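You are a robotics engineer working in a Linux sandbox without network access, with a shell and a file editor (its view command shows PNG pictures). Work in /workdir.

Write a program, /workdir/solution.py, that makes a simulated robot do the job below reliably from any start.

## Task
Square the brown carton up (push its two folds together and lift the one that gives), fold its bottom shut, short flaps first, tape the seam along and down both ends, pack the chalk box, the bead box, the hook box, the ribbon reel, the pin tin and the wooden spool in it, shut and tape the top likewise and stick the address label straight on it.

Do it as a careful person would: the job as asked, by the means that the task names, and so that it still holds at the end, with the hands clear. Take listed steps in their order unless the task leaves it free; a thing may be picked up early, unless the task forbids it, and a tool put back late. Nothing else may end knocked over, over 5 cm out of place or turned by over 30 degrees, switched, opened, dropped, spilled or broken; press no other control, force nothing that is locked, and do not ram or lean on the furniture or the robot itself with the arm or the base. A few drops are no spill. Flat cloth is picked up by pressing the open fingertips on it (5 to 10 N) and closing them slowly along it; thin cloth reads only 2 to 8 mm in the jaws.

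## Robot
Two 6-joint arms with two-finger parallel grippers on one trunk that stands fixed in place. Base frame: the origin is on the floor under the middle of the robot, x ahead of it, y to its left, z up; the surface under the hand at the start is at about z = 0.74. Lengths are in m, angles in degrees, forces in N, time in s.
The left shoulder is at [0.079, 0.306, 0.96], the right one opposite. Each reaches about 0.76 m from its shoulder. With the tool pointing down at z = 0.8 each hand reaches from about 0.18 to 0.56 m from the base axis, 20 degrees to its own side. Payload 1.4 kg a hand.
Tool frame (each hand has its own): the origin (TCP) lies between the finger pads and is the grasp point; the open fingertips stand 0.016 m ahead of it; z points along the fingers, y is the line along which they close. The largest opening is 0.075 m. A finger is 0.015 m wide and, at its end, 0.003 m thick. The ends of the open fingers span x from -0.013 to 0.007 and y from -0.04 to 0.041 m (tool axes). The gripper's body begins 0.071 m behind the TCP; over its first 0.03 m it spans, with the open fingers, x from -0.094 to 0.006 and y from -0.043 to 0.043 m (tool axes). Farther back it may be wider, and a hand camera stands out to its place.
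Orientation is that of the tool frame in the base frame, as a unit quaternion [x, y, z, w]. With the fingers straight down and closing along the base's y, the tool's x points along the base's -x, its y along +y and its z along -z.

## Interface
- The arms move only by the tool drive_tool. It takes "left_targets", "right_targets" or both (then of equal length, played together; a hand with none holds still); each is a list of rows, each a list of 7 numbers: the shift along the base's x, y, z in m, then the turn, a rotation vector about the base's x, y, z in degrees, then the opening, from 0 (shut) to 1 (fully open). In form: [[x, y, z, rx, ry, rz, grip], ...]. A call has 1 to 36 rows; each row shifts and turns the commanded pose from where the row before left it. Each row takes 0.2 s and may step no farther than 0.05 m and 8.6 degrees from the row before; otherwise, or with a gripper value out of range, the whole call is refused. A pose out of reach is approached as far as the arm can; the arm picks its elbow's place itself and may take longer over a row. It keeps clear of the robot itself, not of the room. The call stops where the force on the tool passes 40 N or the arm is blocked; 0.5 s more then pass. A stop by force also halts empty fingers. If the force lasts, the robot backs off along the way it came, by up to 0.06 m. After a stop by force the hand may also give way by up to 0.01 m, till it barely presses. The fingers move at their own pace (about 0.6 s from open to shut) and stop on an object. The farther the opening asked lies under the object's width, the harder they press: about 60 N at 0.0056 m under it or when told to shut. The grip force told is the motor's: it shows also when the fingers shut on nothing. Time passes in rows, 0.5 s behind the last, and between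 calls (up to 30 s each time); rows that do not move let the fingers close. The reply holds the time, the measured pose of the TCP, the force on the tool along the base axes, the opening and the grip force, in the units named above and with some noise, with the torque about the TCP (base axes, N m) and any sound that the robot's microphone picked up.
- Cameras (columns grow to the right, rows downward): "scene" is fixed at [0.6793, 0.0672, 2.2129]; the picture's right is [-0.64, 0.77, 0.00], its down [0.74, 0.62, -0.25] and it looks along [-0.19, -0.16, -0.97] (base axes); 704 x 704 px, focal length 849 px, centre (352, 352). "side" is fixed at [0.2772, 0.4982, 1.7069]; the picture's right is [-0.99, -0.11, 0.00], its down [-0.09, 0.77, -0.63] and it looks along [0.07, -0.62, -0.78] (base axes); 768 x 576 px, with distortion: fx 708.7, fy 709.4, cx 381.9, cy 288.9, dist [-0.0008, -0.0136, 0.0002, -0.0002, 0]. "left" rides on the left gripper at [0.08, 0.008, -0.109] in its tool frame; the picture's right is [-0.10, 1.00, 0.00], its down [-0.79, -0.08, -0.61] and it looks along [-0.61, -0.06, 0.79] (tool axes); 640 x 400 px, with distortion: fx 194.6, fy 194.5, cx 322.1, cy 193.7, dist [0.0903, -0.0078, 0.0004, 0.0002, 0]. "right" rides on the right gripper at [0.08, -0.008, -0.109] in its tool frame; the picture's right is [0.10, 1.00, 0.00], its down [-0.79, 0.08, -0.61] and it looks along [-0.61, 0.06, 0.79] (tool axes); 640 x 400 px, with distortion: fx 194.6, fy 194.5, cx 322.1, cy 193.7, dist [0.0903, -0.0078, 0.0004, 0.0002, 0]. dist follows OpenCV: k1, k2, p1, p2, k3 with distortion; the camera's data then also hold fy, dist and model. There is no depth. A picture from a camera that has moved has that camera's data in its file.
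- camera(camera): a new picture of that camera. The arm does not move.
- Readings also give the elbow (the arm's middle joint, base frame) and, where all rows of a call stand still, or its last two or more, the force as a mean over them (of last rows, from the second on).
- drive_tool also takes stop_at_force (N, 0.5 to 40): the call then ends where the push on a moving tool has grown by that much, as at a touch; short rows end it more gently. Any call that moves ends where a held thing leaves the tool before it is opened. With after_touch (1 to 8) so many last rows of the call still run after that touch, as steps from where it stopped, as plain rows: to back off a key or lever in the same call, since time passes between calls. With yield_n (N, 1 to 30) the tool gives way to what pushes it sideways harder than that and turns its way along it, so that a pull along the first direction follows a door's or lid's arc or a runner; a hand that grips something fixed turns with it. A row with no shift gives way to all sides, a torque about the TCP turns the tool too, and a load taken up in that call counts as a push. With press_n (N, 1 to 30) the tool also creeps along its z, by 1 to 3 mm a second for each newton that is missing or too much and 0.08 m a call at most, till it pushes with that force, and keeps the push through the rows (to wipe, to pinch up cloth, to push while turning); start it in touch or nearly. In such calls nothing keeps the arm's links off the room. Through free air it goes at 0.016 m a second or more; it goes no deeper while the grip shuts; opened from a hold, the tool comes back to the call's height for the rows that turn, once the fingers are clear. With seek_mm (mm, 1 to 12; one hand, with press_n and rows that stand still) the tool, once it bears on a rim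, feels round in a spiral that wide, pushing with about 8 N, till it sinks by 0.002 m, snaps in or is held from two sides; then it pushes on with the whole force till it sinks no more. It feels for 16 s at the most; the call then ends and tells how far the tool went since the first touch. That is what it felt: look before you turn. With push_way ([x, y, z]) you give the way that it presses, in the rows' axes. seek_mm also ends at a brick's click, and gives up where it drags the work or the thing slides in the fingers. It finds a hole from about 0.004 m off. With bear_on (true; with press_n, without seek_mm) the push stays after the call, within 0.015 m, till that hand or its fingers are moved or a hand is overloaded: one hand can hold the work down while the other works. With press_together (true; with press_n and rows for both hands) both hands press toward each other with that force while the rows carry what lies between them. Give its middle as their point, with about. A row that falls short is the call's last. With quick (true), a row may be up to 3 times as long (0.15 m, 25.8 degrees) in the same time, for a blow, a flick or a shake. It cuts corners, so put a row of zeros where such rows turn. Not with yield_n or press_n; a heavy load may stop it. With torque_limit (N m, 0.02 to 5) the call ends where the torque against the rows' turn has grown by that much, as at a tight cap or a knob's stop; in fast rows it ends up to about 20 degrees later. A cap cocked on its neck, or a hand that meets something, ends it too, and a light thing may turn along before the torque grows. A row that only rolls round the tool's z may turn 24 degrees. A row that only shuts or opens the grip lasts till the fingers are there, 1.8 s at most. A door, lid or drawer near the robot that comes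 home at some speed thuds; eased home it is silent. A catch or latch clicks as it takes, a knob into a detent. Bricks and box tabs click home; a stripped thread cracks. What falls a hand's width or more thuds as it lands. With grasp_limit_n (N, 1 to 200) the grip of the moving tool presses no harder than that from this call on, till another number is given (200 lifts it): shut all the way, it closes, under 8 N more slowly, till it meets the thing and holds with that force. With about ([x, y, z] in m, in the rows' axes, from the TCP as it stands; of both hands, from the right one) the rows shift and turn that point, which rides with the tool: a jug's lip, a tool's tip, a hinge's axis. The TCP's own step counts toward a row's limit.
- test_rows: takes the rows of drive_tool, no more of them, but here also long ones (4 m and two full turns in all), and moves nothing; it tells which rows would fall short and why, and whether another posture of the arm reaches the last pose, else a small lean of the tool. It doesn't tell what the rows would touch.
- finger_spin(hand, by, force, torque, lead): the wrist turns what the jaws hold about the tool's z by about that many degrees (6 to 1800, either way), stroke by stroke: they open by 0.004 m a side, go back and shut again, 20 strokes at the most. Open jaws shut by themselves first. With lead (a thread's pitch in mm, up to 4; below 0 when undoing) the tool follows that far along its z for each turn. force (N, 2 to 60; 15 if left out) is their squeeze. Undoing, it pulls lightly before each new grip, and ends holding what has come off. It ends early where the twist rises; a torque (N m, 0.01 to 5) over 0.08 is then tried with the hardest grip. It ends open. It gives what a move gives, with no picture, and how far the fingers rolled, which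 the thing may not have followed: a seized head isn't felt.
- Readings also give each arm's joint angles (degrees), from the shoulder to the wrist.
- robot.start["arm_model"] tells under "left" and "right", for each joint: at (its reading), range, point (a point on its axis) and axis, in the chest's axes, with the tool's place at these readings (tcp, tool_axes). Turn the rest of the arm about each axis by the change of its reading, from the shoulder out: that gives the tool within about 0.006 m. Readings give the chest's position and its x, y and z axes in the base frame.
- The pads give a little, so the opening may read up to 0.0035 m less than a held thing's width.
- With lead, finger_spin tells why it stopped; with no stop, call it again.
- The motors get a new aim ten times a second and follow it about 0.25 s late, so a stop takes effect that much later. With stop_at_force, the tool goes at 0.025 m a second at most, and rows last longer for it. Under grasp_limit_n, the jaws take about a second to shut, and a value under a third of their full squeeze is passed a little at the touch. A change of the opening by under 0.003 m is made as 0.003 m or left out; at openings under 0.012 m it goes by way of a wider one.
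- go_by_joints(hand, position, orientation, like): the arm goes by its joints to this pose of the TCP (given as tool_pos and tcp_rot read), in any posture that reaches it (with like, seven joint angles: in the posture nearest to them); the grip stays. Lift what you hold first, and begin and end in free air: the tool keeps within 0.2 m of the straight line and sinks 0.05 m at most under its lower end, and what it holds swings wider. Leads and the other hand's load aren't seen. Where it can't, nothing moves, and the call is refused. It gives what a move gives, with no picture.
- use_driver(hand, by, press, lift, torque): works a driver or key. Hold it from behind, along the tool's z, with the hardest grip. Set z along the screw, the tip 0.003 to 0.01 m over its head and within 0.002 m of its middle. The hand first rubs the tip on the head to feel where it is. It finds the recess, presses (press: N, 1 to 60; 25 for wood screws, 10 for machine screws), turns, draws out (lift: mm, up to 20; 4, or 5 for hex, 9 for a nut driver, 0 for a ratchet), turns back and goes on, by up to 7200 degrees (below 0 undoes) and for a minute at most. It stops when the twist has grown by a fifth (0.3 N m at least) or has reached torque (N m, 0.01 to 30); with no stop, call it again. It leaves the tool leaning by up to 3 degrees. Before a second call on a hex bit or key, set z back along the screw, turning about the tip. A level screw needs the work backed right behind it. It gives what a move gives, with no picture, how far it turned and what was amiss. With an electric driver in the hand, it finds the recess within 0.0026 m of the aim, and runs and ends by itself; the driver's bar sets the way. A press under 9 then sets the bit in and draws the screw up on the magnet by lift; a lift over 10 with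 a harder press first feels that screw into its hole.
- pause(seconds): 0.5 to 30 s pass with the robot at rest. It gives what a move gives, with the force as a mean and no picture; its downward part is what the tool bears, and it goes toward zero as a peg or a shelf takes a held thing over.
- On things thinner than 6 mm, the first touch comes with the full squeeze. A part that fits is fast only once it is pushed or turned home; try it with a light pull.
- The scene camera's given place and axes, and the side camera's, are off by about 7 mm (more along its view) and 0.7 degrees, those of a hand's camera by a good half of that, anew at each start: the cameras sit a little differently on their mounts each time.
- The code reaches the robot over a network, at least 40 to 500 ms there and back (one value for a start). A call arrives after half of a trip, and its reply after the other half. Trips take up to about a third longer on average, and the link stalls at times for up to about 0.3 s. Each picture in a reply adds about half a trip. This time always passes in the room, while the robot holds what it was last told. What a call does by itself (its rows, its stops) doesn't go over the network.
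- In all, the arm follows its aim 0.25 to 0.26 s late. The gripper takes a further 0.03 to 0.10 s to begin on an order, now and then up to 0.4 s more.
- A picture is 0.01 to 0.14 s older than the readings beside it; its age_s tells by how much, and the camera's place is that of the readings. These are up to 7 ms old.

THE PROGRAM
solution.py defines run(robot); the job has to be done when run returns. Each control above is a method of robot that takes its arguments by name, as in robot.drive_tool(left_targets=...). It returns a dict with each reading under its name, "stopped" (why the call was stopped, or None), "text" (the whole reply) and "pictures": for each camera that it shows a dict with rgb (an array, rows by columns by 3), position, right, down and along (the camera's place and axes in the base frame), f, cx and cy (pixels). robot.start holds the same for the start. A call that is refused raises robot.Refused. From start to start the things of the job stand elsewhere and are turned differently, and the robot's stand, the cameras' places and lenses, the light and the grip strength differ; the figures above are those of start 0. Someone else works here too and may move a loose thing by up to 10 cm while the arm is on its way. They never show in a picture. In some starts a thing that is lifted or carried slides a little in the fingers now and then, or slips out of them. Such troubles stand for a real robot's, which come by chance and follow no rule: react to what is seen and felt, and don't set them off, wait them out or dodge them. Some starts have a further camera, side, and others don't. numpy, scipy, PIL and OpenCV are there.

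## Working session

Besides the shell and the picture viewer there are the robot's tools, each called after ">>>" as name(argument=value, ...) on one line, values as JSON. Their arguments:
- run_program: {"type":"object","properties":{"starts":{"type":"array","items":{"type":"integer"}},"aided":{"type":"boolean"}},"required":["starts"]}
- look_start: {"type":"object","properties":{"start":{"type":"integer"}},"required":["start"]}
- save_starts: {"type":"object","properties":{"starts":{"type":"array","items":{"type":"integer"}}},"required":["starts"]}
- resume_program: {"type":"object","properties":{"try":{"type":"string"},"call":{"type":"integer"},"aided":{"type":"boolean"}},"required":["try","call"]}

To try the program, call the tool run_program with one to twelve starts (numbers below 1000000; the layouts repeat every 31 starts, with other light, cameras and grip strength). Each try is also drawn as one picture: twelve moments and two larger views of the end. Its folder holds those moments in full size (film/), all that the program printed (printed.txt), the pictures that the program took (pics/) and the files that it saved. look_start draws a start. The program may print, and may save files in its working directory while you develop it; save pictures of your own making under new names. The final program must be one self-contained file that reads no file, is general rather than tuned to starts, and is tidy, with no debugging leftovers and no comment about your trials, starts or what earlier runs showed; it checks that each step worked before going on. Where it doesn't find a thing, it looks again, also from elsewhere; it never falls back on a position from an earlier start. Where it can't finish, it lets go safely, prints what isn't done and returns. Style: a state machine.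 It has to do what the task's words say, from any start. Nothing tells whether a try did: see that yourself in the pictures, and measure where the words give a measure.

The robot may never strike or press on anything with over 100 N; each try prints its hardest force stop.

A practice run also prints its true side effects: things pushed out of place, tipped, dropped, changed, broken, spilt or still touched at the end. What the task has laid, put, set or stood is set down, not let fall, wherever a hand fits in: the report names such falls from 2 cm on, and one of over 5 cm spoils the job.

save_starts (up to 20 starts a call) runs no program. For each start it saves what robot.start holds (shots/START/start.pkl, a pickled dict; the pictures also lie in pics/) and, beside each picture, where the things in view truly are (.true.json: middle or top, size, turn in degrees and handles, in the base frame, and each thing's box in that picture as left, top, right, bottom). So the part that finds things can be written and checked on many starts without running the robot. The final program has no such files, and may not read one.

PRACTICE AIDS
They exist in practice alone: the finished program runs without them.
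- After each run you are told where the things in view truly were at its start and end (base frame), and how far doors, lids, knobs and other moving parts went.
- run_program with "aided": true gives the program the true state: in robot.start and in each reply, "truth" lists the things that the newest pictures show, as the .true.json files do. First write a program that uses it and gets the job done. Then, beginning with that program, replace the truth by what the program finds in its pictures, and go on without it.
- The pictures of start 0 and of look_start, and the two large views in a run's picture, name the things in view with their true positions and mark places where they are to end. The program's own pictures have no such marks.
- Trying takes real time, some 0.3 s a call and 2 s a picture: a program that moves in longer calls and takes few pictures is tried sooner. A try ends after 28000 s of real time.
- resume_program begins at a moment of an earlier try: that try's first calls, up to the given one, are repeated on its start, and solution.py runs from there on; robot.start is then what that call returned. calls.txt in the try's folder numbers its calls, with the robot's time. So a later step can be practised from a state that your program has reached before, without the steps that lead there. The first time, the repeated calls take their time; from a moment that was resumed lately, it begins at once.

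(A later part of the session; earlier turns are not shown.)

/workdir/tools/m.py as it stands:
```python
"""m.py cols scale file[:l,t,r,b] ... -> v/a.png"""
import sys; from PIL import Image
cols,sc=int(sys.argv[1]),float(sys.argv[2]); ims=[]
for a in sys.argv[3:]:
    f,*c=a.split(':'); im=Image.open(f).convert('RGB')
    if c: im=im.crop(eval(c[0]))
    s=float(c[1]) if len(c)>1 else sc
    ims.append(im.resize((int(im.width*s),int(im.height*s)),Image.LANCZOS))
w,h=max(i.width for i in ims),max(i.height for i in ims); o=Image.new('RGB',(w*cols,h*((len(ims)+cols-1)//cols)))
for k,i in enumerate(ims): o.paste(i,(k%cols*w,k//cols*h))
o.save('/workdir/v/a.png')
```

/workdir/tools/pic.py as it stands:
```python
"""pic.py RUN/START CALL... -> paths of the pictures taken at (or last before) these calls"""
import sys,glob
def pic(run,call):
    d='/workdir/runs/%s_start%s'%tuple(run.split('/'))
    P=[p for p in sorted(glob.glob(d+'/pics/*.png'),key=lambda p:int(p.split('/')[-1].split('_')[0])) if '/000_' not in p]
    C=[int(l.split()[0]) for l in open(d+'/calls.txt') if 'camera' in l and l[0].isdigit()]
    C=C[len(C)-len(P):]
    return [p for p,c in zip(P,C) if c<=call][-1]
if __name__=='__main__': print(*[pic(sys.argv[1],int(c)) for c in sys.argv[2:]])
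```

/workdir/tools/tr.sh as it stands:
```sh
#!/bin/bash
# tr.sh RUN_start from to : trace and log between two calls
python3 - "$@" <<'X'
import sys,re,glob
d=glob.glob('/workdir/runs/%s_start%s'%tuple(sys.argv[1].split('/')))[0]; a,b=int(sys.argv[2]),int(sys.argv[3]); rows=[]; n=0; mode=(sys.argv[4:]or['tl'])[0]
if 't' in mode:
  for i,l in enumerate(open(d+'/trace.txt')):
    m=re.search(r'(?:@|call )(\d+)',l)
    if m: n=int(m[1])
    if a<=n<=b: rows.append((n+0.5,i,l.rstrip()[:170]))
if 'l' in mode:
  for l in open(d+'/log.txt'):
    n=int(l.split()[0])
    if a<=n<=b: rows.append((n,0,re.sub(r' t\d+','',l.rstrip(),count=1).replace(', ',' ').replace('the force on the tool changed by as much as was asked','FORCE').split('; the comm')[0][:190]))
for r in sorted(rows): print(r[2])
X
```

```bash
cd /workdir && cat src/job4.py; sed -n 462,655p src/plan.py
```

```text
from job3 import *


# ---------------------------------------------------------------- handling the items

ITEM_FORCE, OVER_RIM = 15, 0.2


class Packer(Taper):
    """The moves that take an item, put it elsewhere on the table or set it into the carton."""

    def lift_item(self, name, take):
        arms, kind, (hand, yaw, _) = self.arms, self.room.seen[name].kind, take
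        opening = min(OPEN, gape(kind, yaw))
        TRACE('lift', kind, take)
        T = taking(self.approach(hand, name, lambda seen: over_item(taking(seen, take)), opening), take)
        arms.line(hand, blend(over_item(T), T, 0.45), step=0.012)
        arms.settle(hand, arms.cmd[hand])
        arms.shift(hand, 0.55 * (T - over_item(T))[:3, 3], step=0.008)
        if gap(arms.pose(hand), T)[0] < 0.011:
            arms.settle(hand, T, 0.0025)
        arms.grip(hand, 0, grasp_limit_n=ITEM_FORCE)
        TRACE('width', arms.width(hand), (arms.pose(hand) - T)[:3, 3])
        if not girth(kind, yaw) - 0.006 < arms.width(hand) < opening - 0.004:
            arms.grip(hand, opening)
            arms.line(hand, over_item(T), step=0.012)
            raise Trouble('the fingers missed the ' + name)
        del self.room.seen[name]
        self.held, arms.load[hand] = (name, kind, take), np.array([[0, 0, 0.004, STENCILS[name].radius]])
        arms.line(hand, shifted(T, 0.015 * UP), over_item(T), step=0.012)

    def still_held(self):
        _, kind, (hand, yaw, _) = self.held
        return self.arms.width(hand) > girth(kind, yaw) - 0.009

    def release(self, hand, by):
        if not self.still_held():
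            raise Trouble('the %s has left the fingers' % self.held[0])
        self.held, self.arms.load[hand] = None, NO_LOAD
        self.arms.play({hand: [self.arms.cmd[hand]]}, {hand: min(OPEN, self.arms.width(hand) + by)})

    def put_item(self, spot, T):
        (name, _, (hand, *_)), arms = self.held, self.arms
        self.go(hand, shifted(T, 0.05 * UP), step=0.028)
        arms.line(hand, shifted(T, 0.015 * UP), step=0.012)
        arms.play({hand: between(arms.cmd[hand], T, 0.004)}, stop_at_force=8)
        self.release(hand, 0.018)
        self.room.seen[name] = Sighting(spot.kind, vec(*spot.place[:2], TABLE + SIZES[spot.kind][2]), spot.yaw)
        arms.line(hand, over_item(T), step=0.015)

    def put_back(self):
        """Puts a held item on any free spot."""
        self.put_item(*required(plan_put(*self.held[1:], None, self.room, self.around()), 'put an item down'))

    def lower(self, hand, T, height):
        """Lowers a hand from a height over T till it is there or catches on something. Returns by how much it misses T."""
        arms, over = self.arms, shifted(T, height * UP)
        arms.line(hand, over, step=0.01)
        if gap(arms.pose(hand), over)[0] < 0.018:
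            arms.settle(hand, over)
        start = arms.cmd[hand]
        for drop in np.linspace(0.35, 1, 4) * (height + 0.001):
            arms.play({hand: between(arms.cmd[hand], shifted(start, -drop * UP), 0.005)}, stop_at_force=8)
            if gap(arms.pose(hand), shifted(over, -drop * UP))[0] > 0.009:
                break
        TRACE('inside', drop, (arms.pose(hand) - T)[:3, 3] @ self.carton.T[:3, :3], arms.force(hand))
        return (arms.pose(hand) - T)[:3, 3]

    def set_inside(self, way_in):
        (name, _, (hand, *_)), arms, (slot, flip, lean, offset, tilt) = self.held, self.arms, way_in
        above = shifted(in_slot(self.carton, name, *way_in), (OVER_RIM - slot[2]) * UP)
        self.go(hand, above, step=0.028, via=shifted(arms.cmd[hand], (above - arms.cmd[hand])[2, 3] * UP))
        C = self.unmoved(loose(0.005, 2))
        T = in_slot(C, name, *way_in)
        entry = [shifted(T, past_flaps(C, T, arms.shape(hand)) + (up - slot[2]) * UP) for up in (OVER_RIM, 0.095)]
        arms.line(hand, *entry, step=0.01)
        TRACE('way in', name, vec(*slot), flip, lean, offset, tilt)
        for more in (2.5, -5, 0):
            miss = self.lower(hand, in_slot(C, name, slot, flip, lean, offset, tilt), max(0.06 - slot[2], 0.025))
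            PEEK(self, hand)
            short = miss[2]
            if short + 0.0003 * abs(tilt) < 0.0178 or not self.still_held():
                break
            # A wrist that catches on the far flap swings the fingers toward it.
            lean, tilt = (lean - 1, tilt + 3) if miss @ C.f > 0.006 else (lean + more, tilt)
        else:
            fits = short + slot[2] + ITEMS[name][2] < headroom(abs(slot[0]) + STENCILS[name].radius)
            if short > (0.04 if fits and len(self.bumps) > 1 else 0.019):
                if short < 0.06:
                    self.bumps.append(standing(slot, 0, (0.02, 0.02, short + slot[2])))
                arms.line(hand, *entry[::-1], step=0.012)
                raise Trouble('the hand does not get into the carton')
        self.release(hand, 0.012)
        self.packed[name] = slot_blocks(name, slot + max(short - 0.005, 0) * UP)
        arms.line(hand, shifted(arms.cmd[hand], (0.06 - slot[2]) * UP), *entry[::-1], step=0.012)

    def seek(self, name):
        """Looks for an item that has left the fingers: on the table and, if it left them near it, in the carton."""
        C, place, sightings = self.carton, self.room.seen[name].place, []
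        away = distances(vec(*place[:2], C.middle[2])[None], [C.solid()])[0] if C.sealed and C.w[2] > 0.5 else 1.0
        taken = [Block(shifted(b.T, 0.05 * b.T[:3, 2]), b.half + (0.1, 0.1, 0.055)) for b in C.blocks()[1::3]]
        taken += [standing(C.middle + rz(C.yaw) @ blocks[0].T[:3, 3], 0, (0.03, 0.03, 0.1)) for blocks in self.packed.values()]
        self.park()
        for view in itertools.chain(self.views_into_carton() if away < 0.07 else (), self.views_of(place, 0.3)):
            seen = self.sight(view, name, *self.region(name))
            sightings.append((seen.score, False, seen))
            if away < 0.07:
                seen = self.sight(view, name, C.middle, 0.12, 0, 180, vacancy(taken, C.blocks()), floor=FLOOR)
                sightings.append((seen.score + 0.1 * (away < -0.02), True, seen))
            score, inside, seen = max(sightings, key=lambda s: s[0])
            TRACE('seek', away, [(round(s[0], 2), s[2].kind[len(name):]) for s in sightings[-2:]])
            if score > 0.75:
                break
        if score < 0.53:
            raise Trouble('the %s was not found' % name)
        self.room.seen[name] = seen
        if inside:
            self.packed[name] = item_blocks(seen.kind, (seen.place - C.middle) @ C.T[:3, :3], seen.yaw - C.yaw)
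            del self.room.seen[name]

    def views_into_carton(self):
        C = self.carton
        yield self.eyes.look('scene')
        for along in (0.03, -0.03):
            poses = [looking(vec(*C.middle[:2], FLOOR) + along * C.e, C.yaw + az, 85, 0.36, roll) for az, roll in variants((90, 60, 120), (0, 45, -45, 90, -90))]
            margin, T = best(poses, lambda T: [comfort({'right': T}, OPEN, self.around())])
            if margin > 2:
                self.go('right', T, OPEN)
                yield self.eyes.look('right')
        self.park()
# ---------------------------------------------------------------- poses for packing

FLOOR = TABLE + 0.008

# A slot is a place along and across the carton, from its middle, and a height over its floor.
SLOTS = {'chalk box': (0.057, 0.033, 0), 'bead box': (-0.003, 0.031, 0), 'hook box': (-0.063, 0.032, 0),
         'ribbon reel': (-0.05, -0.023, 0), 'pin tin': (0.049, -0.023, 0), 'wooden spool': (0.001, -0.023, 0)}
TIPPING = 77


def column(slot):
    """Whether a slot is in the left end of the carton (-1), its middle (0) or its right end (1)."""
    return round(slot[0] / 0.05)


def girth(kind, yaw=0):
    """How wide an item is between jaws that are turned by a yaw from its own."""
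    return SIZES[kind][int(abs(wrap(yaw, 180)) < 45)]


def gape(kind, yaw):
    """How far the jaws open to take an item that they are turned against by a yaw."""
    c, s = cos_sin(abs(wrap(yaw, 90)) if STENCILS[kind].period else 0)
    return (girth(kind, yaw) + 0.018 * s) / c + 0.018


def on_item(kind, place, yaw, lean, offset=0.0, tilt=0.0, middle=0.0):
    """The hand on an item on the table. It leans away from its camera's side, and its grip is off the middle the same way.

    It holds the item near its top, or at the height of its middle if that is given."""
    R, height = rz(yaw) @ rx(tilt) @ pointing(0, 90 + lean), SIZES[kind][2]
    if middle:
        return backed(frame(vec(*place[:2], TABLE + middle), R), 0.011)
    lowest = min((R @ (x, y, TIP[2]))[2] for x in (-0.008, 0.008) for y in (-0.032, 0.032))
    return frame(vec(*place[:2], TABLE + max(0.003 - lowest, min(height - 0.014, height / 2 + 0.007))) + offset * heading(yaw), R)


def in_slot(C, name, slot, flip, lean, offset, tilt):
    """The hand that sets an item on its near or far edge in a slot."""
    place = vec(*C.middle[:2], FLOOR) + slot @ np.array([C.e, C.g, UP])
    edge = place - math.copysign(girth(name) / 2, tilt) * C.f
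    return about(edge, turn(C.e, tilt)) @ shifted(on_item(name, place, C.yaw + flip, lean, offset), (place[2] - TABLE) * UP)


def plan_slot(C, name, slot):
    """How the hand sets an item in a slot. Its camera and the motor on its wrist must not catch on the flaps; the rest may graze them."""
    walls = [Block(shifted(b.T, 0.02 * b.T[:3, 2]), b.half + (0, 0, 0.02)) for b in C.blocks()]
    shape, boxy = hand_balls(girth(name) + 0.008), name in BOXES and column(slot)

    def margins(option):
        T = in_slot(C, name, *option)
        yield spare('right', ik('right', T))
        balls = arm_balls('right', solve(BASES['right'], T)[0], shape)
        gaps = 1000 * (distances(balls[:, :3], walls) - balls[:, 3])
        least = np.append(gaps[len(shape) - 1:len(shape) + 2], gaps.min() + 8)
        yield 0.9 * least.min() + 0.1 * np.minimum(least, 8).mean()
        for up in (0, 0.19):
            yield comfort({'right': shifted(T, up * UP)}) + 4

    flips = [180 * (column(slot) > 0)] if column(slot) else [0, 180]
    leans, tilts = round(420 * abs(slot[0])) + np.arange(-4, 13, 2), round(390 * slot[1]) + np.arange(4, 16, 1.5)
    return best(variants([slot], flips, leans, (0, 0.005, 0.01) if boxy else [0], tilts), margins)


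def past_flaps(C, T, shape):
    """The shift with which a hand on its way down to T gets its load and its palm past the edges of the flaps."""
    balls = shape[shape[:, 2] > -0.1]
    P = (apply(T, balls[:, :3]) - C.middle) @ C.T[:3, :2]
    low, high = (P - balls[:, 3:]).min(axis=0), (P + balls[:, 3:]).max(axis=0)
    play = np.maximum(vec(LENGTH, WIDTH) - (high - low) - 0.05, 0) / 2
    return C.T[:3, :2] @ (np.clip((low + high) / 2, -play, play) - (low + high) / 2)


def slot_blocks(name, slot):
    return item_blocks(name, slot, 0, slot[2])


def headroom(along):
    """How high an item may reach there without keeping a short flap from being creased."""
    return float(np.clip(0.092 - math.sqrt(max(FLAP ** 2 - (LENGTH / 2 - abs(along)) ** 2, 0)), 0.029, 0.085))


def free_slots(name, contents):
    """The slots that an item can go into, the best first. The contents are blocks round the middle of the carton."""
    packed = [block for blocks in contents.values() for block in blocks]
    reserved = [slot_blocks(n, SLOTS[n]) for n in ITEMS if n not in (name, *contents)]

    def height(P, gap):
        return max([2 * b.half[2] for b in packed if distances(P, [b]).min() < gap], default=0.0)

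    def footprint(slot):
        return np.vstack([apply(b.T, SHELL[SHELL[:, 2] == 0] * b.half * share) * (1, 1, 0) + (TABLE + 0.01) * UP
                          for b in slot_blocks(name, slot) for share in (0.5, 1)])

    def level(slot, gap):
        fingers = vec(*slot[:2], TABLE + 0.01) + np.outer((1, -1), (0, girth(name) / 2, 0))
        return max(height(footprint(slot), gap), height(fingers, gap + 0.007))

    if not level(SLOTS[name], -0.0045):
        return [SLOTS[name]]
    slots = []
    for x, y in itertools.product(np.arange(-5, 6) * 0.01, np.arange(-5, 6) * 0.007):
        P, middle, up = footprint((x, y, 0)), vec(x, y, TABLE + 0.01), level((x, y, 0), 0.002)
        if up + ITEMS[name][2] <= headroom(np.abs(P[:, 0]).max()):
            cost = math.dist((x, y), SLOTS[name][:2]) + 0.03 * sum(distances(P, blocks).min() < 0 for blocks in reserved)
            slots.append((cost + 6 * up + 0.3 * (height(middle[None], -0.009) < up), (x, y, up)))
    return [slot for _, slot in sorted(slots)[:15]]


def grip_margins(hand, T, opening, blocks):
    return (comfort({hand: pose}, opening, blocks) for pose in (T, over_item(T)))


def over_item(T):
    return shifted(backed(T, 0.03), 0.05 * UP)


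def plan_grip(hand, seen, quarter, slant, blocks):
    """The best take of an item with a given hand and slant; quarter is that of the jaws on a box.

    A take is the hand, its yaw against the item's and its slant."""
    if STENCILS[seen.kind].period:
        yaws = quarter + vec(0, 180)
    else:
        yaws = azimuth(seen.place - arm_base(hand)) - seen.yaw + vec(*sorted(range(-105, 106, 15), key=abs))
    return best([(hand, yaw, slant) for yaw in yaws], lambda take: grip_margins(hand, taking(seen, take), gape(seen.kind, quarter), blocks))


def taking(seen, take):
    return on_item(seen.kind, seen.place, seen.yaw + take[1], *take[2])


def plan_take(seen, blocks):
    """The plainest take of an item by either hand."""
    def margins(take):
        hand, yaw, slant = take
        opening = gape(seen.kind, yaw)
        cost = 0.15 * abs(slant[2]) + 300 * (opening - gape(seen.kind, 0))
        yield 3000 * (OPEN + 0.006 - opening)
        for margin in grip_margins(hand, taking(seen, take), opening, blocks):
            yield min(margin, 12 + 0.1 * margin - cost)

    most = min(28, 600 * SIZES[seen.kind][2])
    options = variants(HANDS, (0, 180, 90, -90), (0, 15, -15, 28, -28, 45), (0, -15, 15, -30, 30, -42, -50), (0, 0.5, -0.5, 1, -1))
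    options = [(hand, quarter + askew, (lean, 0, share * most, 0)) for hand, quarter, askew, lean, share in options]
    for step in (7, 5, 3, 2):
        hand, yaw, (lean, _, tilt, _) = best(options, margins, 12)[1]
        options = [(hand, yaw + a, (lean + b, 0, np.clip(tilt + c, -most, most), 0)) for a, b, c in variants(*[(0, step, -step)] * 3)]
    return best(options, margins, 12)


def plan_tipping(seen, blocks):
    """A take of an item on its side or end from which the hand can swing over to lay it flat."""
    quarter, slants = 90 * seen.kind.endswith('side'), [(lean, 0, 0, SIZES[seen.kind][2] / 2) for lean in (36, -42, 30)]
    return max((plan_grip(hand, seen, quarter, slant, blocks) for hand in HANDS for slant in slants), key=lambda plan: plan[0])


def tipped_flat(name, take):
    """What the take of a tipped item has become once it lies flat."""
    hand, yaw, (lean, *_) = take
    return hand, yaw, (lean - math.copysign(TIPPING, lean), 0, 0, ITEMS[name][2] / 2 + 0.006)


def plan_put(kind, take, wanted, room, blocks):
    """Where the hand that has taken an item puts it, if possible so that it lies as wanted, and the hand's pose there."""
    hand, yaw, (lean, offset, tilt, middle) = take
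    quarter, slant = yaw - wrap(yaw, 90), (lean, offset, tilt / 2, middle)

    def margins(spot):
        yield 1000 * (min(distances(spot.place[None], blocks)[0], room.inland(spot.place) - 0.01) - STENCILS[kind].radius - 0.002)
        yield max(wanted(spot)[0] - 4, 2) if wanted else 20
        yield plan_grip(hand, spot, quarter, slant, blocks)[0]

    spots = places(0.37, 0.04, range(0, 180, 20) if STENCILS[kind].period else [0])
    margin, spot = best((Sighting(kind, vec(*p, TABLE + 0.01), turned) for p, turned in spots), margins, 12)
    return margin, (spot, taking(spot, plan_grip(hand, spot, quarter, slant, blocks)[1]))


def plan_packing(C, name, contents, blocks):
    """How an item goes into the carton, and a function that plans the right hand's take of it where it is seen."""
    slot = best(free_slots(name, contents) or [SLOTS[name]], lambda slot: [plan_slot(C, name, slot)[0]], 2)[1]
    way_in = plan_slot(C, name, slot)[1]
    return way_in, lambda seen: plan_grip('right', seen, 0, (*way_in[2:4], 0, 0), blocks)


def packing_margins(C, blocks):
    yield 14 - abs(azimuth(C.middle - arm_base('right')) - azimuth(C.f))
    for k in 'LR':
        yield plan_squeeze(C, k, blocks)[0] + 5
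    yield plan_slot(C, 'pin tin', SLOTS['pin tin'])[0] + 6
    yield from short_flap_margins(C, blocks)


# ---------------------------------------------------------------- poses for the label; its x runs away from the held end
```

```bash
cd /workdir && tools/tr.sh 108/91 387 432 l | cut -c1-130; python3 tools/m.py 3 1.0 $(python3 tools/pic.py 108/91 412):100,0,540,400 $(python3 tools/pic.py 108/91 428):100,0,540,400 $(python3 tools/pic.py 108/91 447):100,0,540,400 $(python3 tools/pic.py 108/91 387):150,250,590,650 $(python3 tools/pic.py 108/91 420):150,250,590,650 $(python3 tools/pic.py 108/91 474):150,250,590,650
```

```text
388 go:46<approach:116 L19 [0.4574 0.0779 0.843] F[-2.7 1.4 0.6] w0.0542
390 lift_item:17<fetch:214 L3 [0.4593 0.0785 0.8085] F[0.2 0.6 -0.1] w0.0542
391 lift_item:19<fetch:214 L6 [0.4634 0.078 0.7632] F[-0.5 0.5 -0.1] w0.0542
392 lift_item:22<fetch:214 L1 [0.4641 0.0778 0.7628] F[-0.5 -0.5 -0.1] w0.0353
393 lift_item:30<fetch:214 L8 [0.4571 0.0807 0.8383] F[-0.7 0.7 -0.9] w0.0353
394 go:46<put_item:44 L5 [0.4879 -0.0049 0.8145] F[-3.5 2.1 -0.7] w0.0353
395 put_item:45<fetch:215 L3 [0.4868 -0.0043 0.7798] F[-2.2 1.7 -0.2] w0.0353
396 put_item:46<fetch:215 L4 [0.487 -0.0039 0.765] F[-0.9 0.2 1.0] w0.0353
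397 release:40<put_item:47 L1 [0.4866 -0.0035 0.7627] F[0.9 -1.0 -0.4] w0.0533
398 put_item:49<fetch:215 L6 [0.4814 0.0019 0.8396] F[0.6 -0.3 -0.8] w0.0533
399 go:46<approach:116 L8 [0.3338 0.0203 0.8413] F[2.1 -1.7 0.0] w0.0623
401 lift_item:17<fetch:214 L4 [0.3338 0.0191 0.8073] F[0.1 -0.6 1.3] w0.0623
402 lift_item:19<fetch:214 L6 [0.333 0.0186 0.7631] F[-0.4 1.1 0.5] w0.0623
403 lift_item:22<fetch:214 L1 [0.3325 0.0187 0.7616] F[-0.1 -0.2 -0.6] w0.0437
404 lift_item:30<fetch:214 L8 [0.3331 0.0182 0.8414] F[0.8 -1.3 -1.3] w0.0437
405 go:46<put_item:44 L7 [0.4486 0.0767 0.8112] F[-3.0 3.0 -0.1] w0.0437
406 put_item:45<fetch:215 L3 [0.4468 0.0758 0.7765] F[1.2 0.1 -0.3] w0.0437
407 put_item:46<fetch:215 L4 [0.4468 0.0755 0.7607] F[0.6 -1.3 -0.6] w0.0437
408 release:40<put_item:47 L1 [0.4466 0.0762 0.7599] F[0.4 -1.1 -0.3] w0.0617
409 put_item:49<fetch:215 L6 [0.4463 0.0776 0.8371] F[-1.0 0.0 -0.5] w0.0617
410 park:39<go:45 L16 [0.3125 0.4152 1.0761] F[0.2 0.8 0.3] w0.0617
411 go:46<approach:116 R21 [0.4311 0.0861 0.8351] F[1.1 0.7 0.4] w0.0619
413 lift_item:17<fetch:204 R3 [0.4365 0.0837 0.8003] F[-0.2 0.5 0.7] w0.0619
414 lift_item:18<fetch:204 R1 [0.4363 0.0846 0.7984] F[0.9 2.0 -0.4] w0.0619
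415 lift_item:19<fetch:204 R6 [0.4412 0.0829 0.7581] F[-5.2 -3.3 5.3] w0.0617
416 lift_item:22<fetch:204 R1 [0.4426 0.0848 0.7583] F[-0.6 -0.9 0.0] w0.0461
417 lift_item:30<fetch:204 R8 [0.4326 0.0846 0.8313] F[0.6 -0.3 -1.0] w0.0461
418 go:46<set_inside:72 R17 [0.4968 -0.2469 0.971] F[-0.8 -1.0 -0.5] w0.0461
422 set_inside:76<stow:220 R12 [0.4848 -0.2514 0.868] F[-0.1 -0.9 0.4] w0.0461
423 lower:58<set_inside:79 R4 [0.4908 -0.2548 0.8328] F[-1.6 -0.5 0.7] w0.0461
424 lower:63<set_inside:79 R5 [0.4901 -0.256 0.8118] F[0.1 0.6 0.7] w0.0461
425 lower:63<set_inside:79 R3 [0.4899 -0.2553 0.7983] F[-0.1 -0.2 1.0] w0.0461
426 lower:63<set_inside:79 R3 [0.4891 -0.2555 0.7845] F[-0.7 0.4 1.3] w0.0461
427 lower:63<set_inside:79 R3 [0.4891 -0.2549 0.7722] F[-0.2 0.6 0.3] w0.0461
429 release:40<set_inside:93 R1 [0.4916 -0.2551 0.7728] F[-1.1 -0.3 0.4] w0.0580
430 set_inside:95<stow:220 R18 [0.4873 -0.252 0.9697] F[0.2 -0.6 -1.3] w0.0580
431 go:46<approach:116 R12 [0.4893 -0.0002 0.8369] F[1.2 2.2 0.4] w0.0550
```

View /workdir/v/a.png

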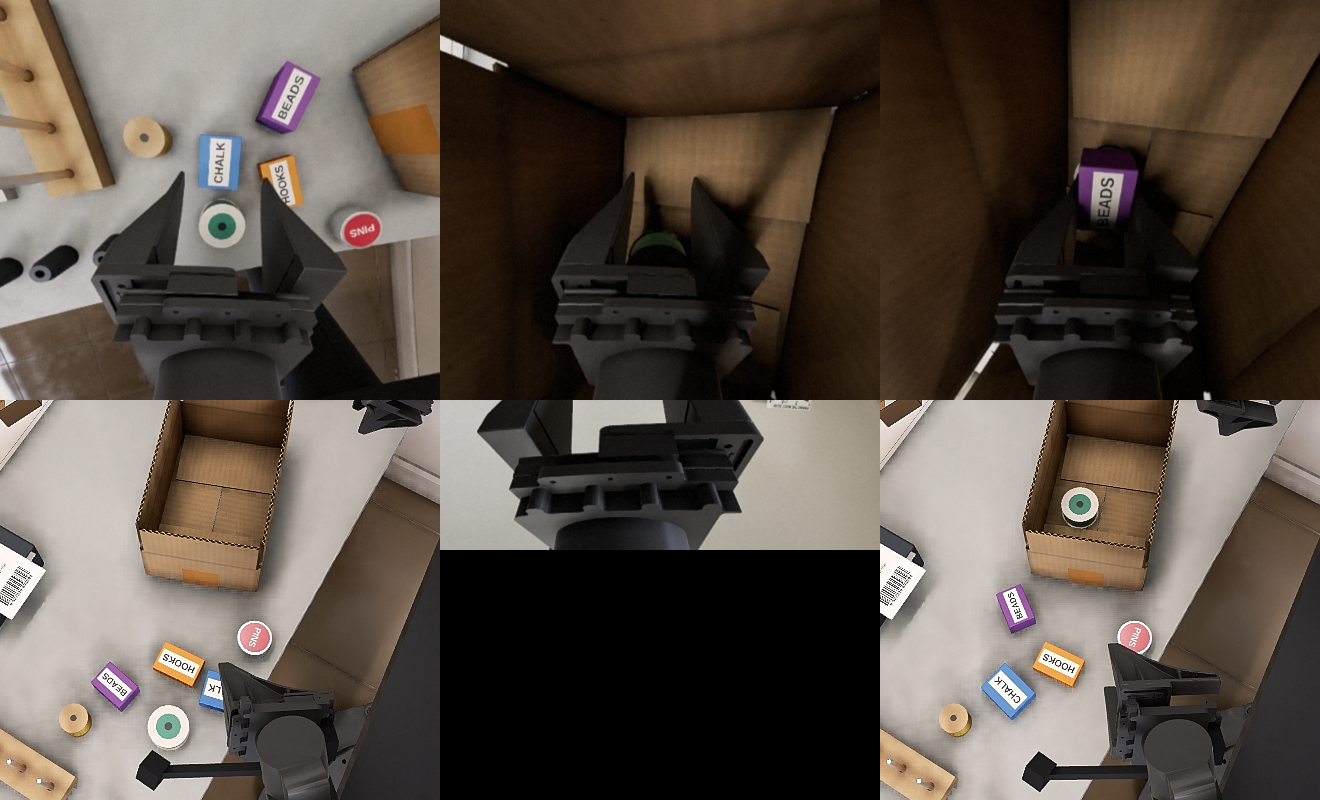

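```bash
cd /workdir && sed -n 1,30p src/job2.py; echo ...; sed -n 96,254p src/job2.py
```

```text
from job1 import *


# ---------------------------------------------------------------- handling the carton

CLAMP_FORCE = 6.0


def required(plan, what):
    margin, option = plan
    if margin < 0.5:
        raise Trouble('there is no room to ' + what)
    return option


class Folder(Bench):
    """The moves that shift, open, turn and fold the carton."""

    def touch(self, hand, T, level=TABLE):
        """Feels for a level under a pose. Returns by how much it seems to lie too high, and the hand's lag in free air."""
        self.arms.line(hand, shifted(T, (level + 0.01 - apply(T, TIP)[2]) * UP), step=0.012)
        self.arms.shift(hand, -0.002 * UP)
        trail = self.arms.lag(hand)
        error = self.arms.feel(hand, -0.002 * UP, trail) - level
        TRACE('table', hand, error, trail)
        if abs(error) > 0.011:
            raise Trouble('something is in the way of the fingers')
        return error, trail

    def clamped(self, points, plans, force, down=0.0):
...
        swing(range(2, 43, 8), 0.004)
        self.carton = C.but(skew=42)
        if abs(self.locate(loose(0.004, 1.5, 8), (), HANDS).skew - 42) > 15:
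            raise Trouble('the fold did not give')
        C = self.carton
        swing([*range(48, 135, 8), 134, *range(126, 69, -8)], 0.012)
        self.carton = C.but(skew=84)
        arms.shift('right', 0.03 * C.e + 0.03 * UP)
        arms.line('left', T, shifted(T, 0.025 * C.w + 0.012 * UP), step=0.008)

    def pinch(self, hand, force):
        self.arms.grip(hand, 0, grasp_limit_n=force)
        if not 0.0008 < self.arms.width(hand) < 0.008:
            raise Trouble('the fingers missed the flap')

    def let_go(self, hand, opening=0.03, back=0.045):
        self.arms.grip(hand, opening)
        self.arms.line(hand, backed(self.arms.cmd[hand], back))

    def raise_up(self, goal):
        """Takes the carton by its far flap and stands it at the goal, squared."""
        arms, C = self.arms, self.carton
        goal = before_shearing(goal)
        option = required(plan_raising(C, goal, self.room.blocks()), 'stand the carton up')
        TRACE('raise', option)
        self.go('right', backed(raising(C, goal, *option)[0][1], 0.04), 0.036)
        steps = raising(self.unmoved(loose(0.004, 1.5, 2, 1, 2)), goal, *option)
        path = [T for _, T in steps]
        arms.line('right', *path[:2], step=0.01)
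        arms.line('right', path[2], step=0.01, opening=0.022)
        self.pinch('right', 30)
        arms.line('right', *path[3:], step=0.012)
        leaning = steps[-1][0]
        self.carton = leaning.but(skew=90 if C.sealed else 78)
        self.carton = self.carton.but(shifted(leaning.T, leaning.hinge('F')[0] - self.carton.hinge('F')[0]))
        for _ in range(0 if C.sealed else 4):
            C = self.locate(loose(0.008, 3, 8, 1, 3, 2), ['left'], ['right'])
            if abs(C.skew - 90) < 2:
                break
            shear = -(WIDTH * C.g @ C.e + math.copysign(0.002, C.g @ C.e)) * heading(C.yaw)
            T = on_far_flap(leaning, 74, option[1])
            leaning = leaning.but(shifted(leaning.T, shear))
            arms.line('right', shifted(T, -0.008 * C.f), shifted(T, shear - 0.008 * C.f), on_far_flap(leaning, 79, option[1]), step=0.008)
            self.carton = C.but(skew=90)
        arms.line('right', set_down(leaning, option[1]), step=0.005, opening=0.0125 * C.sealed)
        self.carton = upright(self.carton.middle + 0.015 * leaning.f, self.carton.yaw, C.sealed, **C.flaps)
        self.let_go('right', back=0.036)

    def clamp_ends(self, place, plans):
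        """Takes the standing carton between two fingertips. Returns the commands for holding it elsewhere."""
        def at(C, lift, force=CLAMP_FORCE, out=0.0):
            return self.clamped(ends(C, place, out, lift), plans, force)

        self.go_both(at(self.carton, 0, 0, 0.02), 0)
        C = self.unmoved(loose(0.004, 1.5, 1))
        self.arms.both(at(C, 0, 0), at(C, 0), step=0.005)
        return at

    def carry(self, goal):
        """Shifts the carton to the goal when it lies or its upper end is shut."""
        plans = required(plan_carry(self.carton, goal, self.room.blocks()), 'shift the carton')
        TRACE('carry', plans)
        at, C = self.clamp_ends(HANDLE, plans), self.carton
        self.arms.both(*[at(C.but(blend(C.T, goal.T, s)), 0.004) for s in (0, 0.25, 0.5, 0.75, 1)], step=0.006)
        C = self.carton = C.but(goal.T)
        self.arms.both(at(C, 0), at(C, 0, 0), at(C, 0.01, 0, 0.02), step=0.008)

    def swing_over(self):
        """Lifts the carton by two points off its middle, so that it swings onto its side, and lays it down."""
        plans = required(plan_swing(self.carton, self.room.blocks(), self.slippery), 'turn the carton over')
        TRACE('swing', plans)
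        at, C = self.clamp_ends(PIVOT, plans), self.carton
        self.arms.both(at(C, 0.028), step=0.005)
        leaning = C.but(about(near_foot(C) + (WIDTH + 2 * BOARD) * C.f, turn(C.e, -12)) @ C.T)
        if self.locate(loose(0.004, 1.5, tilt=2), (), HANDS, [C, leaning]).f[2] > -0.08:
            self.slippery += plans.values()
            self.arms.both(at(C, 0.028, 0, 0.02), step=0.008)
            raise Trouble('the fingertips slide on the carton')
        farther, past, nearer = (C.but(shifted(C.T, ahead * C.f)) for ahead in (0.045, -0.02, -0.04))
        self.carton = turned_over(C)
        self.arms.both(at(C, SWING_HEIGHT), at(farther, 0.08), at(farther, 0.059), at(past, 0.054), at(nearer, 0.043), step=0.005)
        PEEK(self)
        self.arms.both(at(nearer, 0.043, 0), at(nearer, 0.05, 0, 0.025), step=0.008)

    def bend(self, k, angle, goal=None):
        """Pinches a flap, draws the carton by it to the goal, if any, and bends it on its crease.

        The hand bears down on an empty carton, which would else tip over rather than bend."""
        arms, C = self.arms, self.carton
        hold = required(plan_bend(C, k, angle, self.room.blocks(), goal), 'bend a flap')
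        hand = hold[0]
        TRACE('bend', k, hold)
        self.go(hand, backed(bent(C, k, flap_hold(C, k, *hold), C.flaps[k]), 0.045), 0.035)
        C = self.unmoved(loose(0.004, 1.5, 1.5, 3, 3))
        arms.line(hand, bent(C, k, flap_hold(C, k, *hold), C.flaps[k]), step=0.012)
        self.pinch(hand, 40 if k in 'LR' else 60)
        lift = 0.005 if k in 'LR' else 0.002
        arms.shift(hand, lift * UP)
        C = C.but(goal.T) if goal else C
        foot = C.hinge(k)[0] + WIDTH * C.hinge(k)[1] - SIDE[hand] * 0.06 * C.e

        def arc(a, b, lift, force=0.0):
            poses = [shifted(bent(C, k, flap_hold(C, k, *hold), x), lift * UP) for x in np.linspace(a, b, int(abs(b - a) / 6) + 2)]
            return [loaded(hand, T, [(-force * UP, foot)]) for T in poses]

        trial = min(angle, C.flaps[k] + 24)
        arms.line(hand, *arc(C.flaps[k], trial, lift), step=0.008)
        TRACE('trial', twist(arms.pose(hand) @ inv(arms.cmd[hand]), arms.cmd[hand][:3, 3]), arms.force(hand))
        if arms.pose(hand)[2, 3] - arms.cmd[hand][2, 3] > 0.016:
            arms.line(hand, *arc(trial, C.flaps[k], 0), step=0.008)
            self.carton = C
            raise Trouble('a flap jams')
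        arms.line(hand, *arc(trial, angle, lift, 3.5 * (angle > 60 and not C.sealed)), step=0.008)
        PEEK(self)
        arms.line(hand, *arc(angle, 0.53 * angle, 0), step=0.008)
        self.carton = C.but(**{k: 0.48 * angle})
        self.let_go(hand, 0.028)

    def press_short_flaps(self):
        """Presses both short flaps down into the carton, each against the other."""
        arms, C = self.arms, self.carton
        plans = required(plan_press(C, self.room.blocks()), 'press the short flaps')
        TRACE('press', plans)

        def poses(angles, force, up=0.0):
            spots = {h: pressing(C, h, plans[h], a) for h, a in zip(HANDS, angles)}
            return {h: loaded(h, shifted(T, up * UP), [(force * push, point)]) for h, (T, point, push) in spots.items()}

        self.go_both(poses([C.flaps[k] - 22 for k in 'LR'], 0), 0)
        C = self.unmoved(loose(0.004, 1.5, 1.5, 4, 2))
        start = vec(C.flaps['L'], C.flaps['R'])
        arms.both(poses(start - 5, 0), *[poses(a, 3.5) for a in np.linspace(start + 5, (PRESS, PRESS), 14)], step=0.007)
        arms.both(*[poses((a, a), 3.5) for a in (112, 96, 80)], poses((65, 65), 0), poses((55, 55), 0, 0.06), step=0.012)
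        self.carton = C.but(L=69, R=69)

    def squeeze(self, k):
        """Overbends a short flap that is nearly down by squeezing it toward its wall."""
        arms = self.arms
        option = required(plan_squeeze(self.carton, k, self.room.blocks()), 'crease a short flap')
        hand = option[0]
        TRACE('squeeze', k, option)
        self.go(hand, astride(self.carton, k, option, 0.05, -0.05), 0.07)
        C = self.unmoved(loose(0.004, 1.5, 1.5, 4, 2))
        above = astride(C, k, option, 0.05, -0.036)
        arms.line(hand, above, grasp_limit_n=45)
        arms.settle(hand, above)
        arms.shift(hand, -0.046 * UP, step=0.008)
        miss = arms.tip(hand) - apply(astride(C, k, option, 0.05, 0.01), TIP)
        TRACE('down', miss @ C.T[:3, :3], arms.force(hand))
        if miss[2] > 0.007 or np.linalg.norm(miss) > 0.014:
            arms.line(hand, above, step=0.01)
            raise Trouble('the fingers do not get astride the wall')
        arms.line(hand, astride(C, k, option, 0.052, DEPTH), step=0.008, opening=0.062)
        for opening in (0.046, 0.034, 0.022, 0.013):
            arms.play({hand: [astride(C, k, option, opening, DEPTH)] * 2}, {hand: opening})
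        PEEK(self, hand)
        arms.line(hand, astride(C, k, option, 0.048, 0.02), step=0.012, opening=0.06)
        arms.line(hand, astride(C, k, option, 0.048, -0.05), step=0.01)
        self.carton = C.but(**{k: 91})
```

```bash
cd /workdir && sed -n '6,35p;75,97p;170,272p;704,779p' src/plan.py; sed -n '/^def comfort/,$p' src/body.py
```

```text
def lying_flat(middle, yaw):
    e = heading(yaw)
    return Carton(frame(vec(*middle[:2], TABLE + BOARD) - WIDTH / 2 * e, np.column_stack([e, UP, cross(e, UP)])), 2)


def upright(middle, yaw, sealed, **flaps):
    z = TABLE + RIM['N'] + (BOARD if sealed else FLAP)
    return Carton(frame(vec(*middle[:2], z) - WIDTH / 2 * heading(yaw + 90), rz(yaw)), 90, flaps, sealed)


def near_foot(C):
    return vec(*(C.T[:3, 3] - BOARD * C.f)[:2], TABLE)


def tilted(C, angle):
    """A standing carton, tipped toward the robot over its near lower edge."""
    return C.but(about(near_foot(C), turn(C.e, angle)) @ C.T)


def rolled_up(C):
    """The standing carton that would become this lying one if it were tipped over."""
    standing_here = upright(C.middle, C.yaw, C.sealed).but(skew=C.skew)
    return standing_here.but(shifted(standing_here.T, (C.T - tilted(standing_here, 90).T)[:3, 3] * (1, 1, 0)))


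def free_room(C, room, blocks):
    """How many millimetres the carton stays clear of the blocks and of the table's front edge."""
    P = C.points()
    return 1000 * min(distances(P, blocks).min() - 0.008, room.inland(P) - 0.005)

ROLLS = (-90, -45, 0, 45, 90)
BITING = [(45, 30, -30), (45, 30, 0), (0, 10, -90), (15, 10, -90), (30, 25, 0), (55, 30, -15), (45, 40, -15), (30, 50, -15),
          (0, 50, 0), (0, 50, -45), (0, 50, -90)]


def clamping(points, hand, option):
    """One of two hands whose shut fingertips hold the carton between them at a pair of points."""
    swing, dip, roll = option
    return tipped(points[hand], pointing(azimuth(points[other(hand)] - points[hand]) + SIDE[hand] * swing, dip, SIDE[hand] * roll))


def plan_clamp(stations, options, enough=15.0):
    """For each hand, how it points while the carton is taken through stations: pairs of points and the blocks there."""
    plans = {}
    for hand in HANDS:
        def margins(option):
            for points, blocks in stations:
                yield comfort({h: clamping(points, h, o) for h, o in (plans | {hand: option}).items()}, 0, blocks)

        margin, plans[hand] = best(options, margins, enough)
    return margin, plans


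SWING_HEIGHT, PIVOT, HANDLE = 0.09, (-0.058, -0.032), (0.0, 0.03)


def ends(C, place, out=0.0, lift=0.0):
    """The points of the two end walls at a place across the carton and up from its middle."""
    return {h: C.middle + place[0] * C.g + (place[1] + lift) * UP - SIDE[h] * (END + out) * C.e for h in HANDS}


def plan_carry(C, goal, blocks):
    stations = [(ends(c, HANDLE, out), blocks + [c.solid()]) for c in (C, goal) for out in (0, 0.02)]
    return plan_clamp(stations, variants((10, 35, 55, 70, 85), (55, 45, 65, 75), ROLLS))


def swung(C, angle):
    return C.but(shifted(about(ends(C, PIVOT)['left'], turn(C.e, -angle)) @ C.T, SWING_HEIGHT * UP))


def turned_over(C):
    """The lying carton that a standing one swings into. Its open end is now the one that is worked on."""
    T = swung(C, 90).T @ frame(WIDTH * heading(C.skew), rx(180))
    return Carton(shifted(T, (TABLE + BOARD - T[2, 3]) * UP - 0.05 * C.f), 180 - C.skew, sealed=True)


def plan_swing(C, blocks, tried=()):
    around = blocks + [Block(frame(C.middle, rz(C.yaw)), (END, 0.17, 0.2), True)]
    stations = [(ends(C, np.add(PIVOT, (ahead, 0)), *place), around) for ahead, *place in ((0, 0, 0), (0.045, 0, SWING_HEIGHT), (0, 0.02, 0))]
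    return plan_clamp(stations, [option for option in BITING if option not in tried], 8)


def bent(C, k, T, angle):
    """Where a hand that holds a flap comes to be when the flap is bent inward by an angle."""
    p, n, _ = C.hinge(k)
    return about(p, turn(cross(UP, n), angle)) @ T


BEND, PRESS, DEPTH = {'L': 48, 'R': 48, 'N': 88, 'F': 88}, 128, 0.034


def flap_hold(C, k, hand, lean, along, s):
    """The hand on an upright flap: from above near its middle, from the side near its end."""
    p, n, t = C.hinge(k)
    if along < 0.09:
        return frame(p + 0.063 * UP - BOARD / 2 * n + along * t, axes(turn(n, lean) @ -UP, s * n))
    return frame(p + 0.06 * UP - BOARD / 2 * n - along * SIDE[hand] * t, axes(heading(azimuth(SIDE[hand] * t), lean), s * n))


def plan_bend(C, k, angle, blocks, goal=None):
    """A hand and its hold on a flap, with which it can draw the carton to the goal and bend the flap."""
    goal = goal or C
    here, there = (blocks + c.blocks(without=k) for c in (C, goal))
    if k in 'LR' or angle < 0:
        holds = variants(HANDS[::-1], (0, 15, -15, 30, -30, 45, -45), (0, -0.025, 0.025), (1, -1))
    else:
        holds = [(hand, *hold) for hand in HANDS for hold in variants((20, 10, 30, 0, 40), [0.098], (1, -1))]

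    def margins(hold):
        first, last, left = (bent(c, k, flap_hold(c, k, *hold), a) for c, a in ((C, C.flaps[k]), (goal, angle), (goal, 0.55 * angle)))
        for pose, around in ((last, there), (backed(first, 0.045), here), (first, here), (backed(left, 0.04), there)):
            yield comfort({hold[0]: pose}, 0.03, around)

    return best(holds, margins)


def pressing(C, hand, option, angle):
    """The pose with the fingertips on a short flap at an angle, the point that they touch and the way that they push."""
    swing, dip, roll = option
    p, n, _ = C.hinge('L' if hand == 'left' else 'R')
    c, s = cos_sin(angle)
    point, push = p + 0.06 * (c * UP + s * n), c * n - s * UP
    R = pointing(azimuth(n) + SIDE[hand] * swing, dip - 10 * ramp(-angle, -PRESS, -85), SIDE[hand] * roll)
    return tipped(point - (BOARD + 0.003) * push, R), point, push


def plan_press(C, blocks):
    """For each hand, how it points while it presses its short flap down."""
    shapes = {a: blocks + C.but(L=a, R=a).blocks() for a in (PRESS, 30, 90)}
    options = variants((0, 15, 30, -15, 45), (55, 62, 70), (0, 20, -20, 40, -40))
    plans = {}
    for hand in HANDS:
        def margins(option):
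            for a in shapes:
                yield comfort({h: pressing(C, h, o, a)[0] for h, o in (plans | {hand: option}).items()}, 0, shapes[a])

        margin, plans[hand] = best(options, margins)
    return margin, plans


def astride(C, k, option, opening, depth):
    """The hand with one jaw on the outside of an end wall and its fingertips at a depth under the crease."""
    _, dip, along, roll = option
    p, n, t = C.hinge(k)
    return tipped(p + (opening / 2 - BOARD) * n + along * t - depth * UP, pointing(azimuth(t), dip, roll))


def plan_squeeze(C, k, blocks):
    around = blocks + C.but(L=90, R=90).blocks(without=k)

    def margins(option):
        for opening, depth in ((0.07, -0.05), (0.056, DEPTH), (0.014, DEPTH)):
            yield comfort({option[0]: astride(C, k, option, opening, depth)}, opening, around)

    return best(variants(HANDS[::-1], (84, 78, 90, 96), (-0.03, -0.045, -0.015), [0]), margins, 6)


# ---------------------------------------------------------------- places for the carton

def places(x, y, yaws):
    """Places round a preferred one, the nearest first."""
    steps = np.arange(-7, 8) * 0.02
    grid = sorted(itertools.product(steps, steps, range(len(yaws))), key=lambda p: math.hypot(p[0], p[1], 0.025 * p[2]))
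    return [((x + dx, y + dy), yaws[i]) for dx, dy, i in grid]


def best_spot(spots, margins, enough):
    """The best of the spots or, if none is good enough, of those close round that one."""
    (x, y), yaw = best(spots, margins, enough)[1]
    steps = variants(*[(0, 0.007, -0.007, 0.014, -0.014)] * 2, (0, 3, -3))
    return best([((x + dx, y + dy), yaw + turned) for dx, dy, turned in steps], margins, enough)


def best_place(spots, sealed, margins, room, blocks, enough=11.0):
    def all_margins(spot):
        C = upright(*spot, sealed)
        yield free_room(C, room, blocks)
        yield from margins(C, blocks)

    margin, spot = best_spot(spots, all_margins, enough)
    return margin, upright(*spot, sealed)


def short_flap_margins(C, blocks):
    for hand in HANDS:
        yield max(spare(hand, ik(hand, pressing(C, hand, (swing, 55, 0), PRESS)[0])) for swing in (0, 30))
    yield plan_press(C, blocks)[0]
    for k in 'LR':
        yield plan_squeeze(C, k, blocks)[0] + 5
        yield plan_bend(C, k, BEND[k], blocks)[0]


def swinging_margins(C, blocks, start, end):
    C = C.but(**SHUT)
    yield 1000 * min(distances(c.points(), blocks).min() for c in (swung(C, 30), swung(C, 60), turned_over(C))) - 10
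    yield plan_raising(turned_over(C), end, blocks)[0] + 4
    yield plan_swing(C, blocks)[0]
    yield plan_carry(start, C, blocks)[0] + 6


def lying_place(C, end, room, blocks):
    """Where a lying carton can be shifted to, so that it can be stood up from there."""
    def moved(place, yaw):
        return C.but(shifted(about(C.middle, rz(yaw - C.yaw)) @ C.T, vec(*place, C.middle[2]) - C.middle))

    def margins(c):
        yield free_room(c, room, blocks)
        yield plan_raising(c, end, blocks)[0] + 4
        yield plan_carry(C, c, blocks)[0] + 8

    return best((moved(*spot) for spot in places(0.45, -0.2, (-76, -86))), margins, 10)


def taping_margins(C, blocks):
    for place in ((0.16, -0.06, 88), (-0.13, -0.055, 38)):
        yield comfort({'right': working_gun(C, *place) @ WORK_HOLD}, 0.02, blocks, gun_load(WORK_HOLD)[:-1])
    yield comfort({'left': paddle_pose(C, (0, 10))}, 0, blocks)
    yield plan_paddle(C, blocks)[0]
    yield plan_steady(C, blocks)[0]


def sealing_margins(C, blocks):
    yield from taping_margins(C, blocks)
    for k in 'FN':
        yield plan_bend(C.but(L=85, R=85, N=40 * (k == 'F')), k, BEND[k], blocks)[0] + 2


FOLDING_SPOTS = places(0.42, -0.17, (-78, -86, -70))
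SEALING_SPOTS = places(0.475, -0.22, (-52, -57, -47, -62, -42))
SWINGING_SPOTS = places(0.5, -0.2, (-76, -84, -68))
PACKING_SPOTS = places(0.44, -0.21, (-76, -71, -81, -66))
WORK_ZONE = standing((0.56, -0.25), 12, (0.52, 0.4, 0.05))
def comfort(poses, opening=0.0, blocks=(), load=np.zeros((0, 4))):
    """How well poses of one or both hands can be taken: the least of the spare joint angles (degrees) and the gaps (mm).

    The fingers may touch the table and the work. The load is the right hand's."""
    joints = {hand: ik(hand, T) for hand, T in poses.items()}
    least = min(spare(hand, q) for hand, q in joints.items())
    if least < 0:
        return least - 30
    shape = hand_balls(opening)
    arms = [arm_balls(hand, q, shape if hand == 'left' else np.vstack([shape, load])) for hand, q in joints.items()]
    gaps = [min(self_gap(hand, balls) - 0.008, room_gap(balls[TOUCHING:], blocks)) for hand, balls in zip(joints, arms)]
    fingers = np.vstack([balls[:TOUCHING] for balls in arms])
    gaps.append(2 * (distances(fingers[:, :3], [b for b in blocks if not b.work]) - fingers[:, 3]).min())
    if len(arms) == 2:
        left, right = map(as_read, joints, arms)
        gaps += [arms_gap(*arms) - 0.018, arms_gap(left[-8:], right[:len(shape)]) - 0.038]
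    return min(least, 1000 * min(gaps))


def best(options, margins, enough=15.0):
    """The option whose least margin is largest, with that margin; or the first one whose margins are all enough."""
    top = (-math.inf, None)
    for option in options:
        least = math.inf
        for margin in margins(option):
            least = min(least, margin)
            if least <= top[0] + 0.02:
                break
        else:
            top = (least, option)
            if least >= enough:
                break
    return top


def variants(*choices):
    """All combinations of the choices, those made of early ones first."""
    ranks = sorted(itertools.product(*[range(len(c)) for c in choices]), key=sum)
    return [tuple(c[i] for c, i in zip(choices, rank)) for rank in ranks]
```

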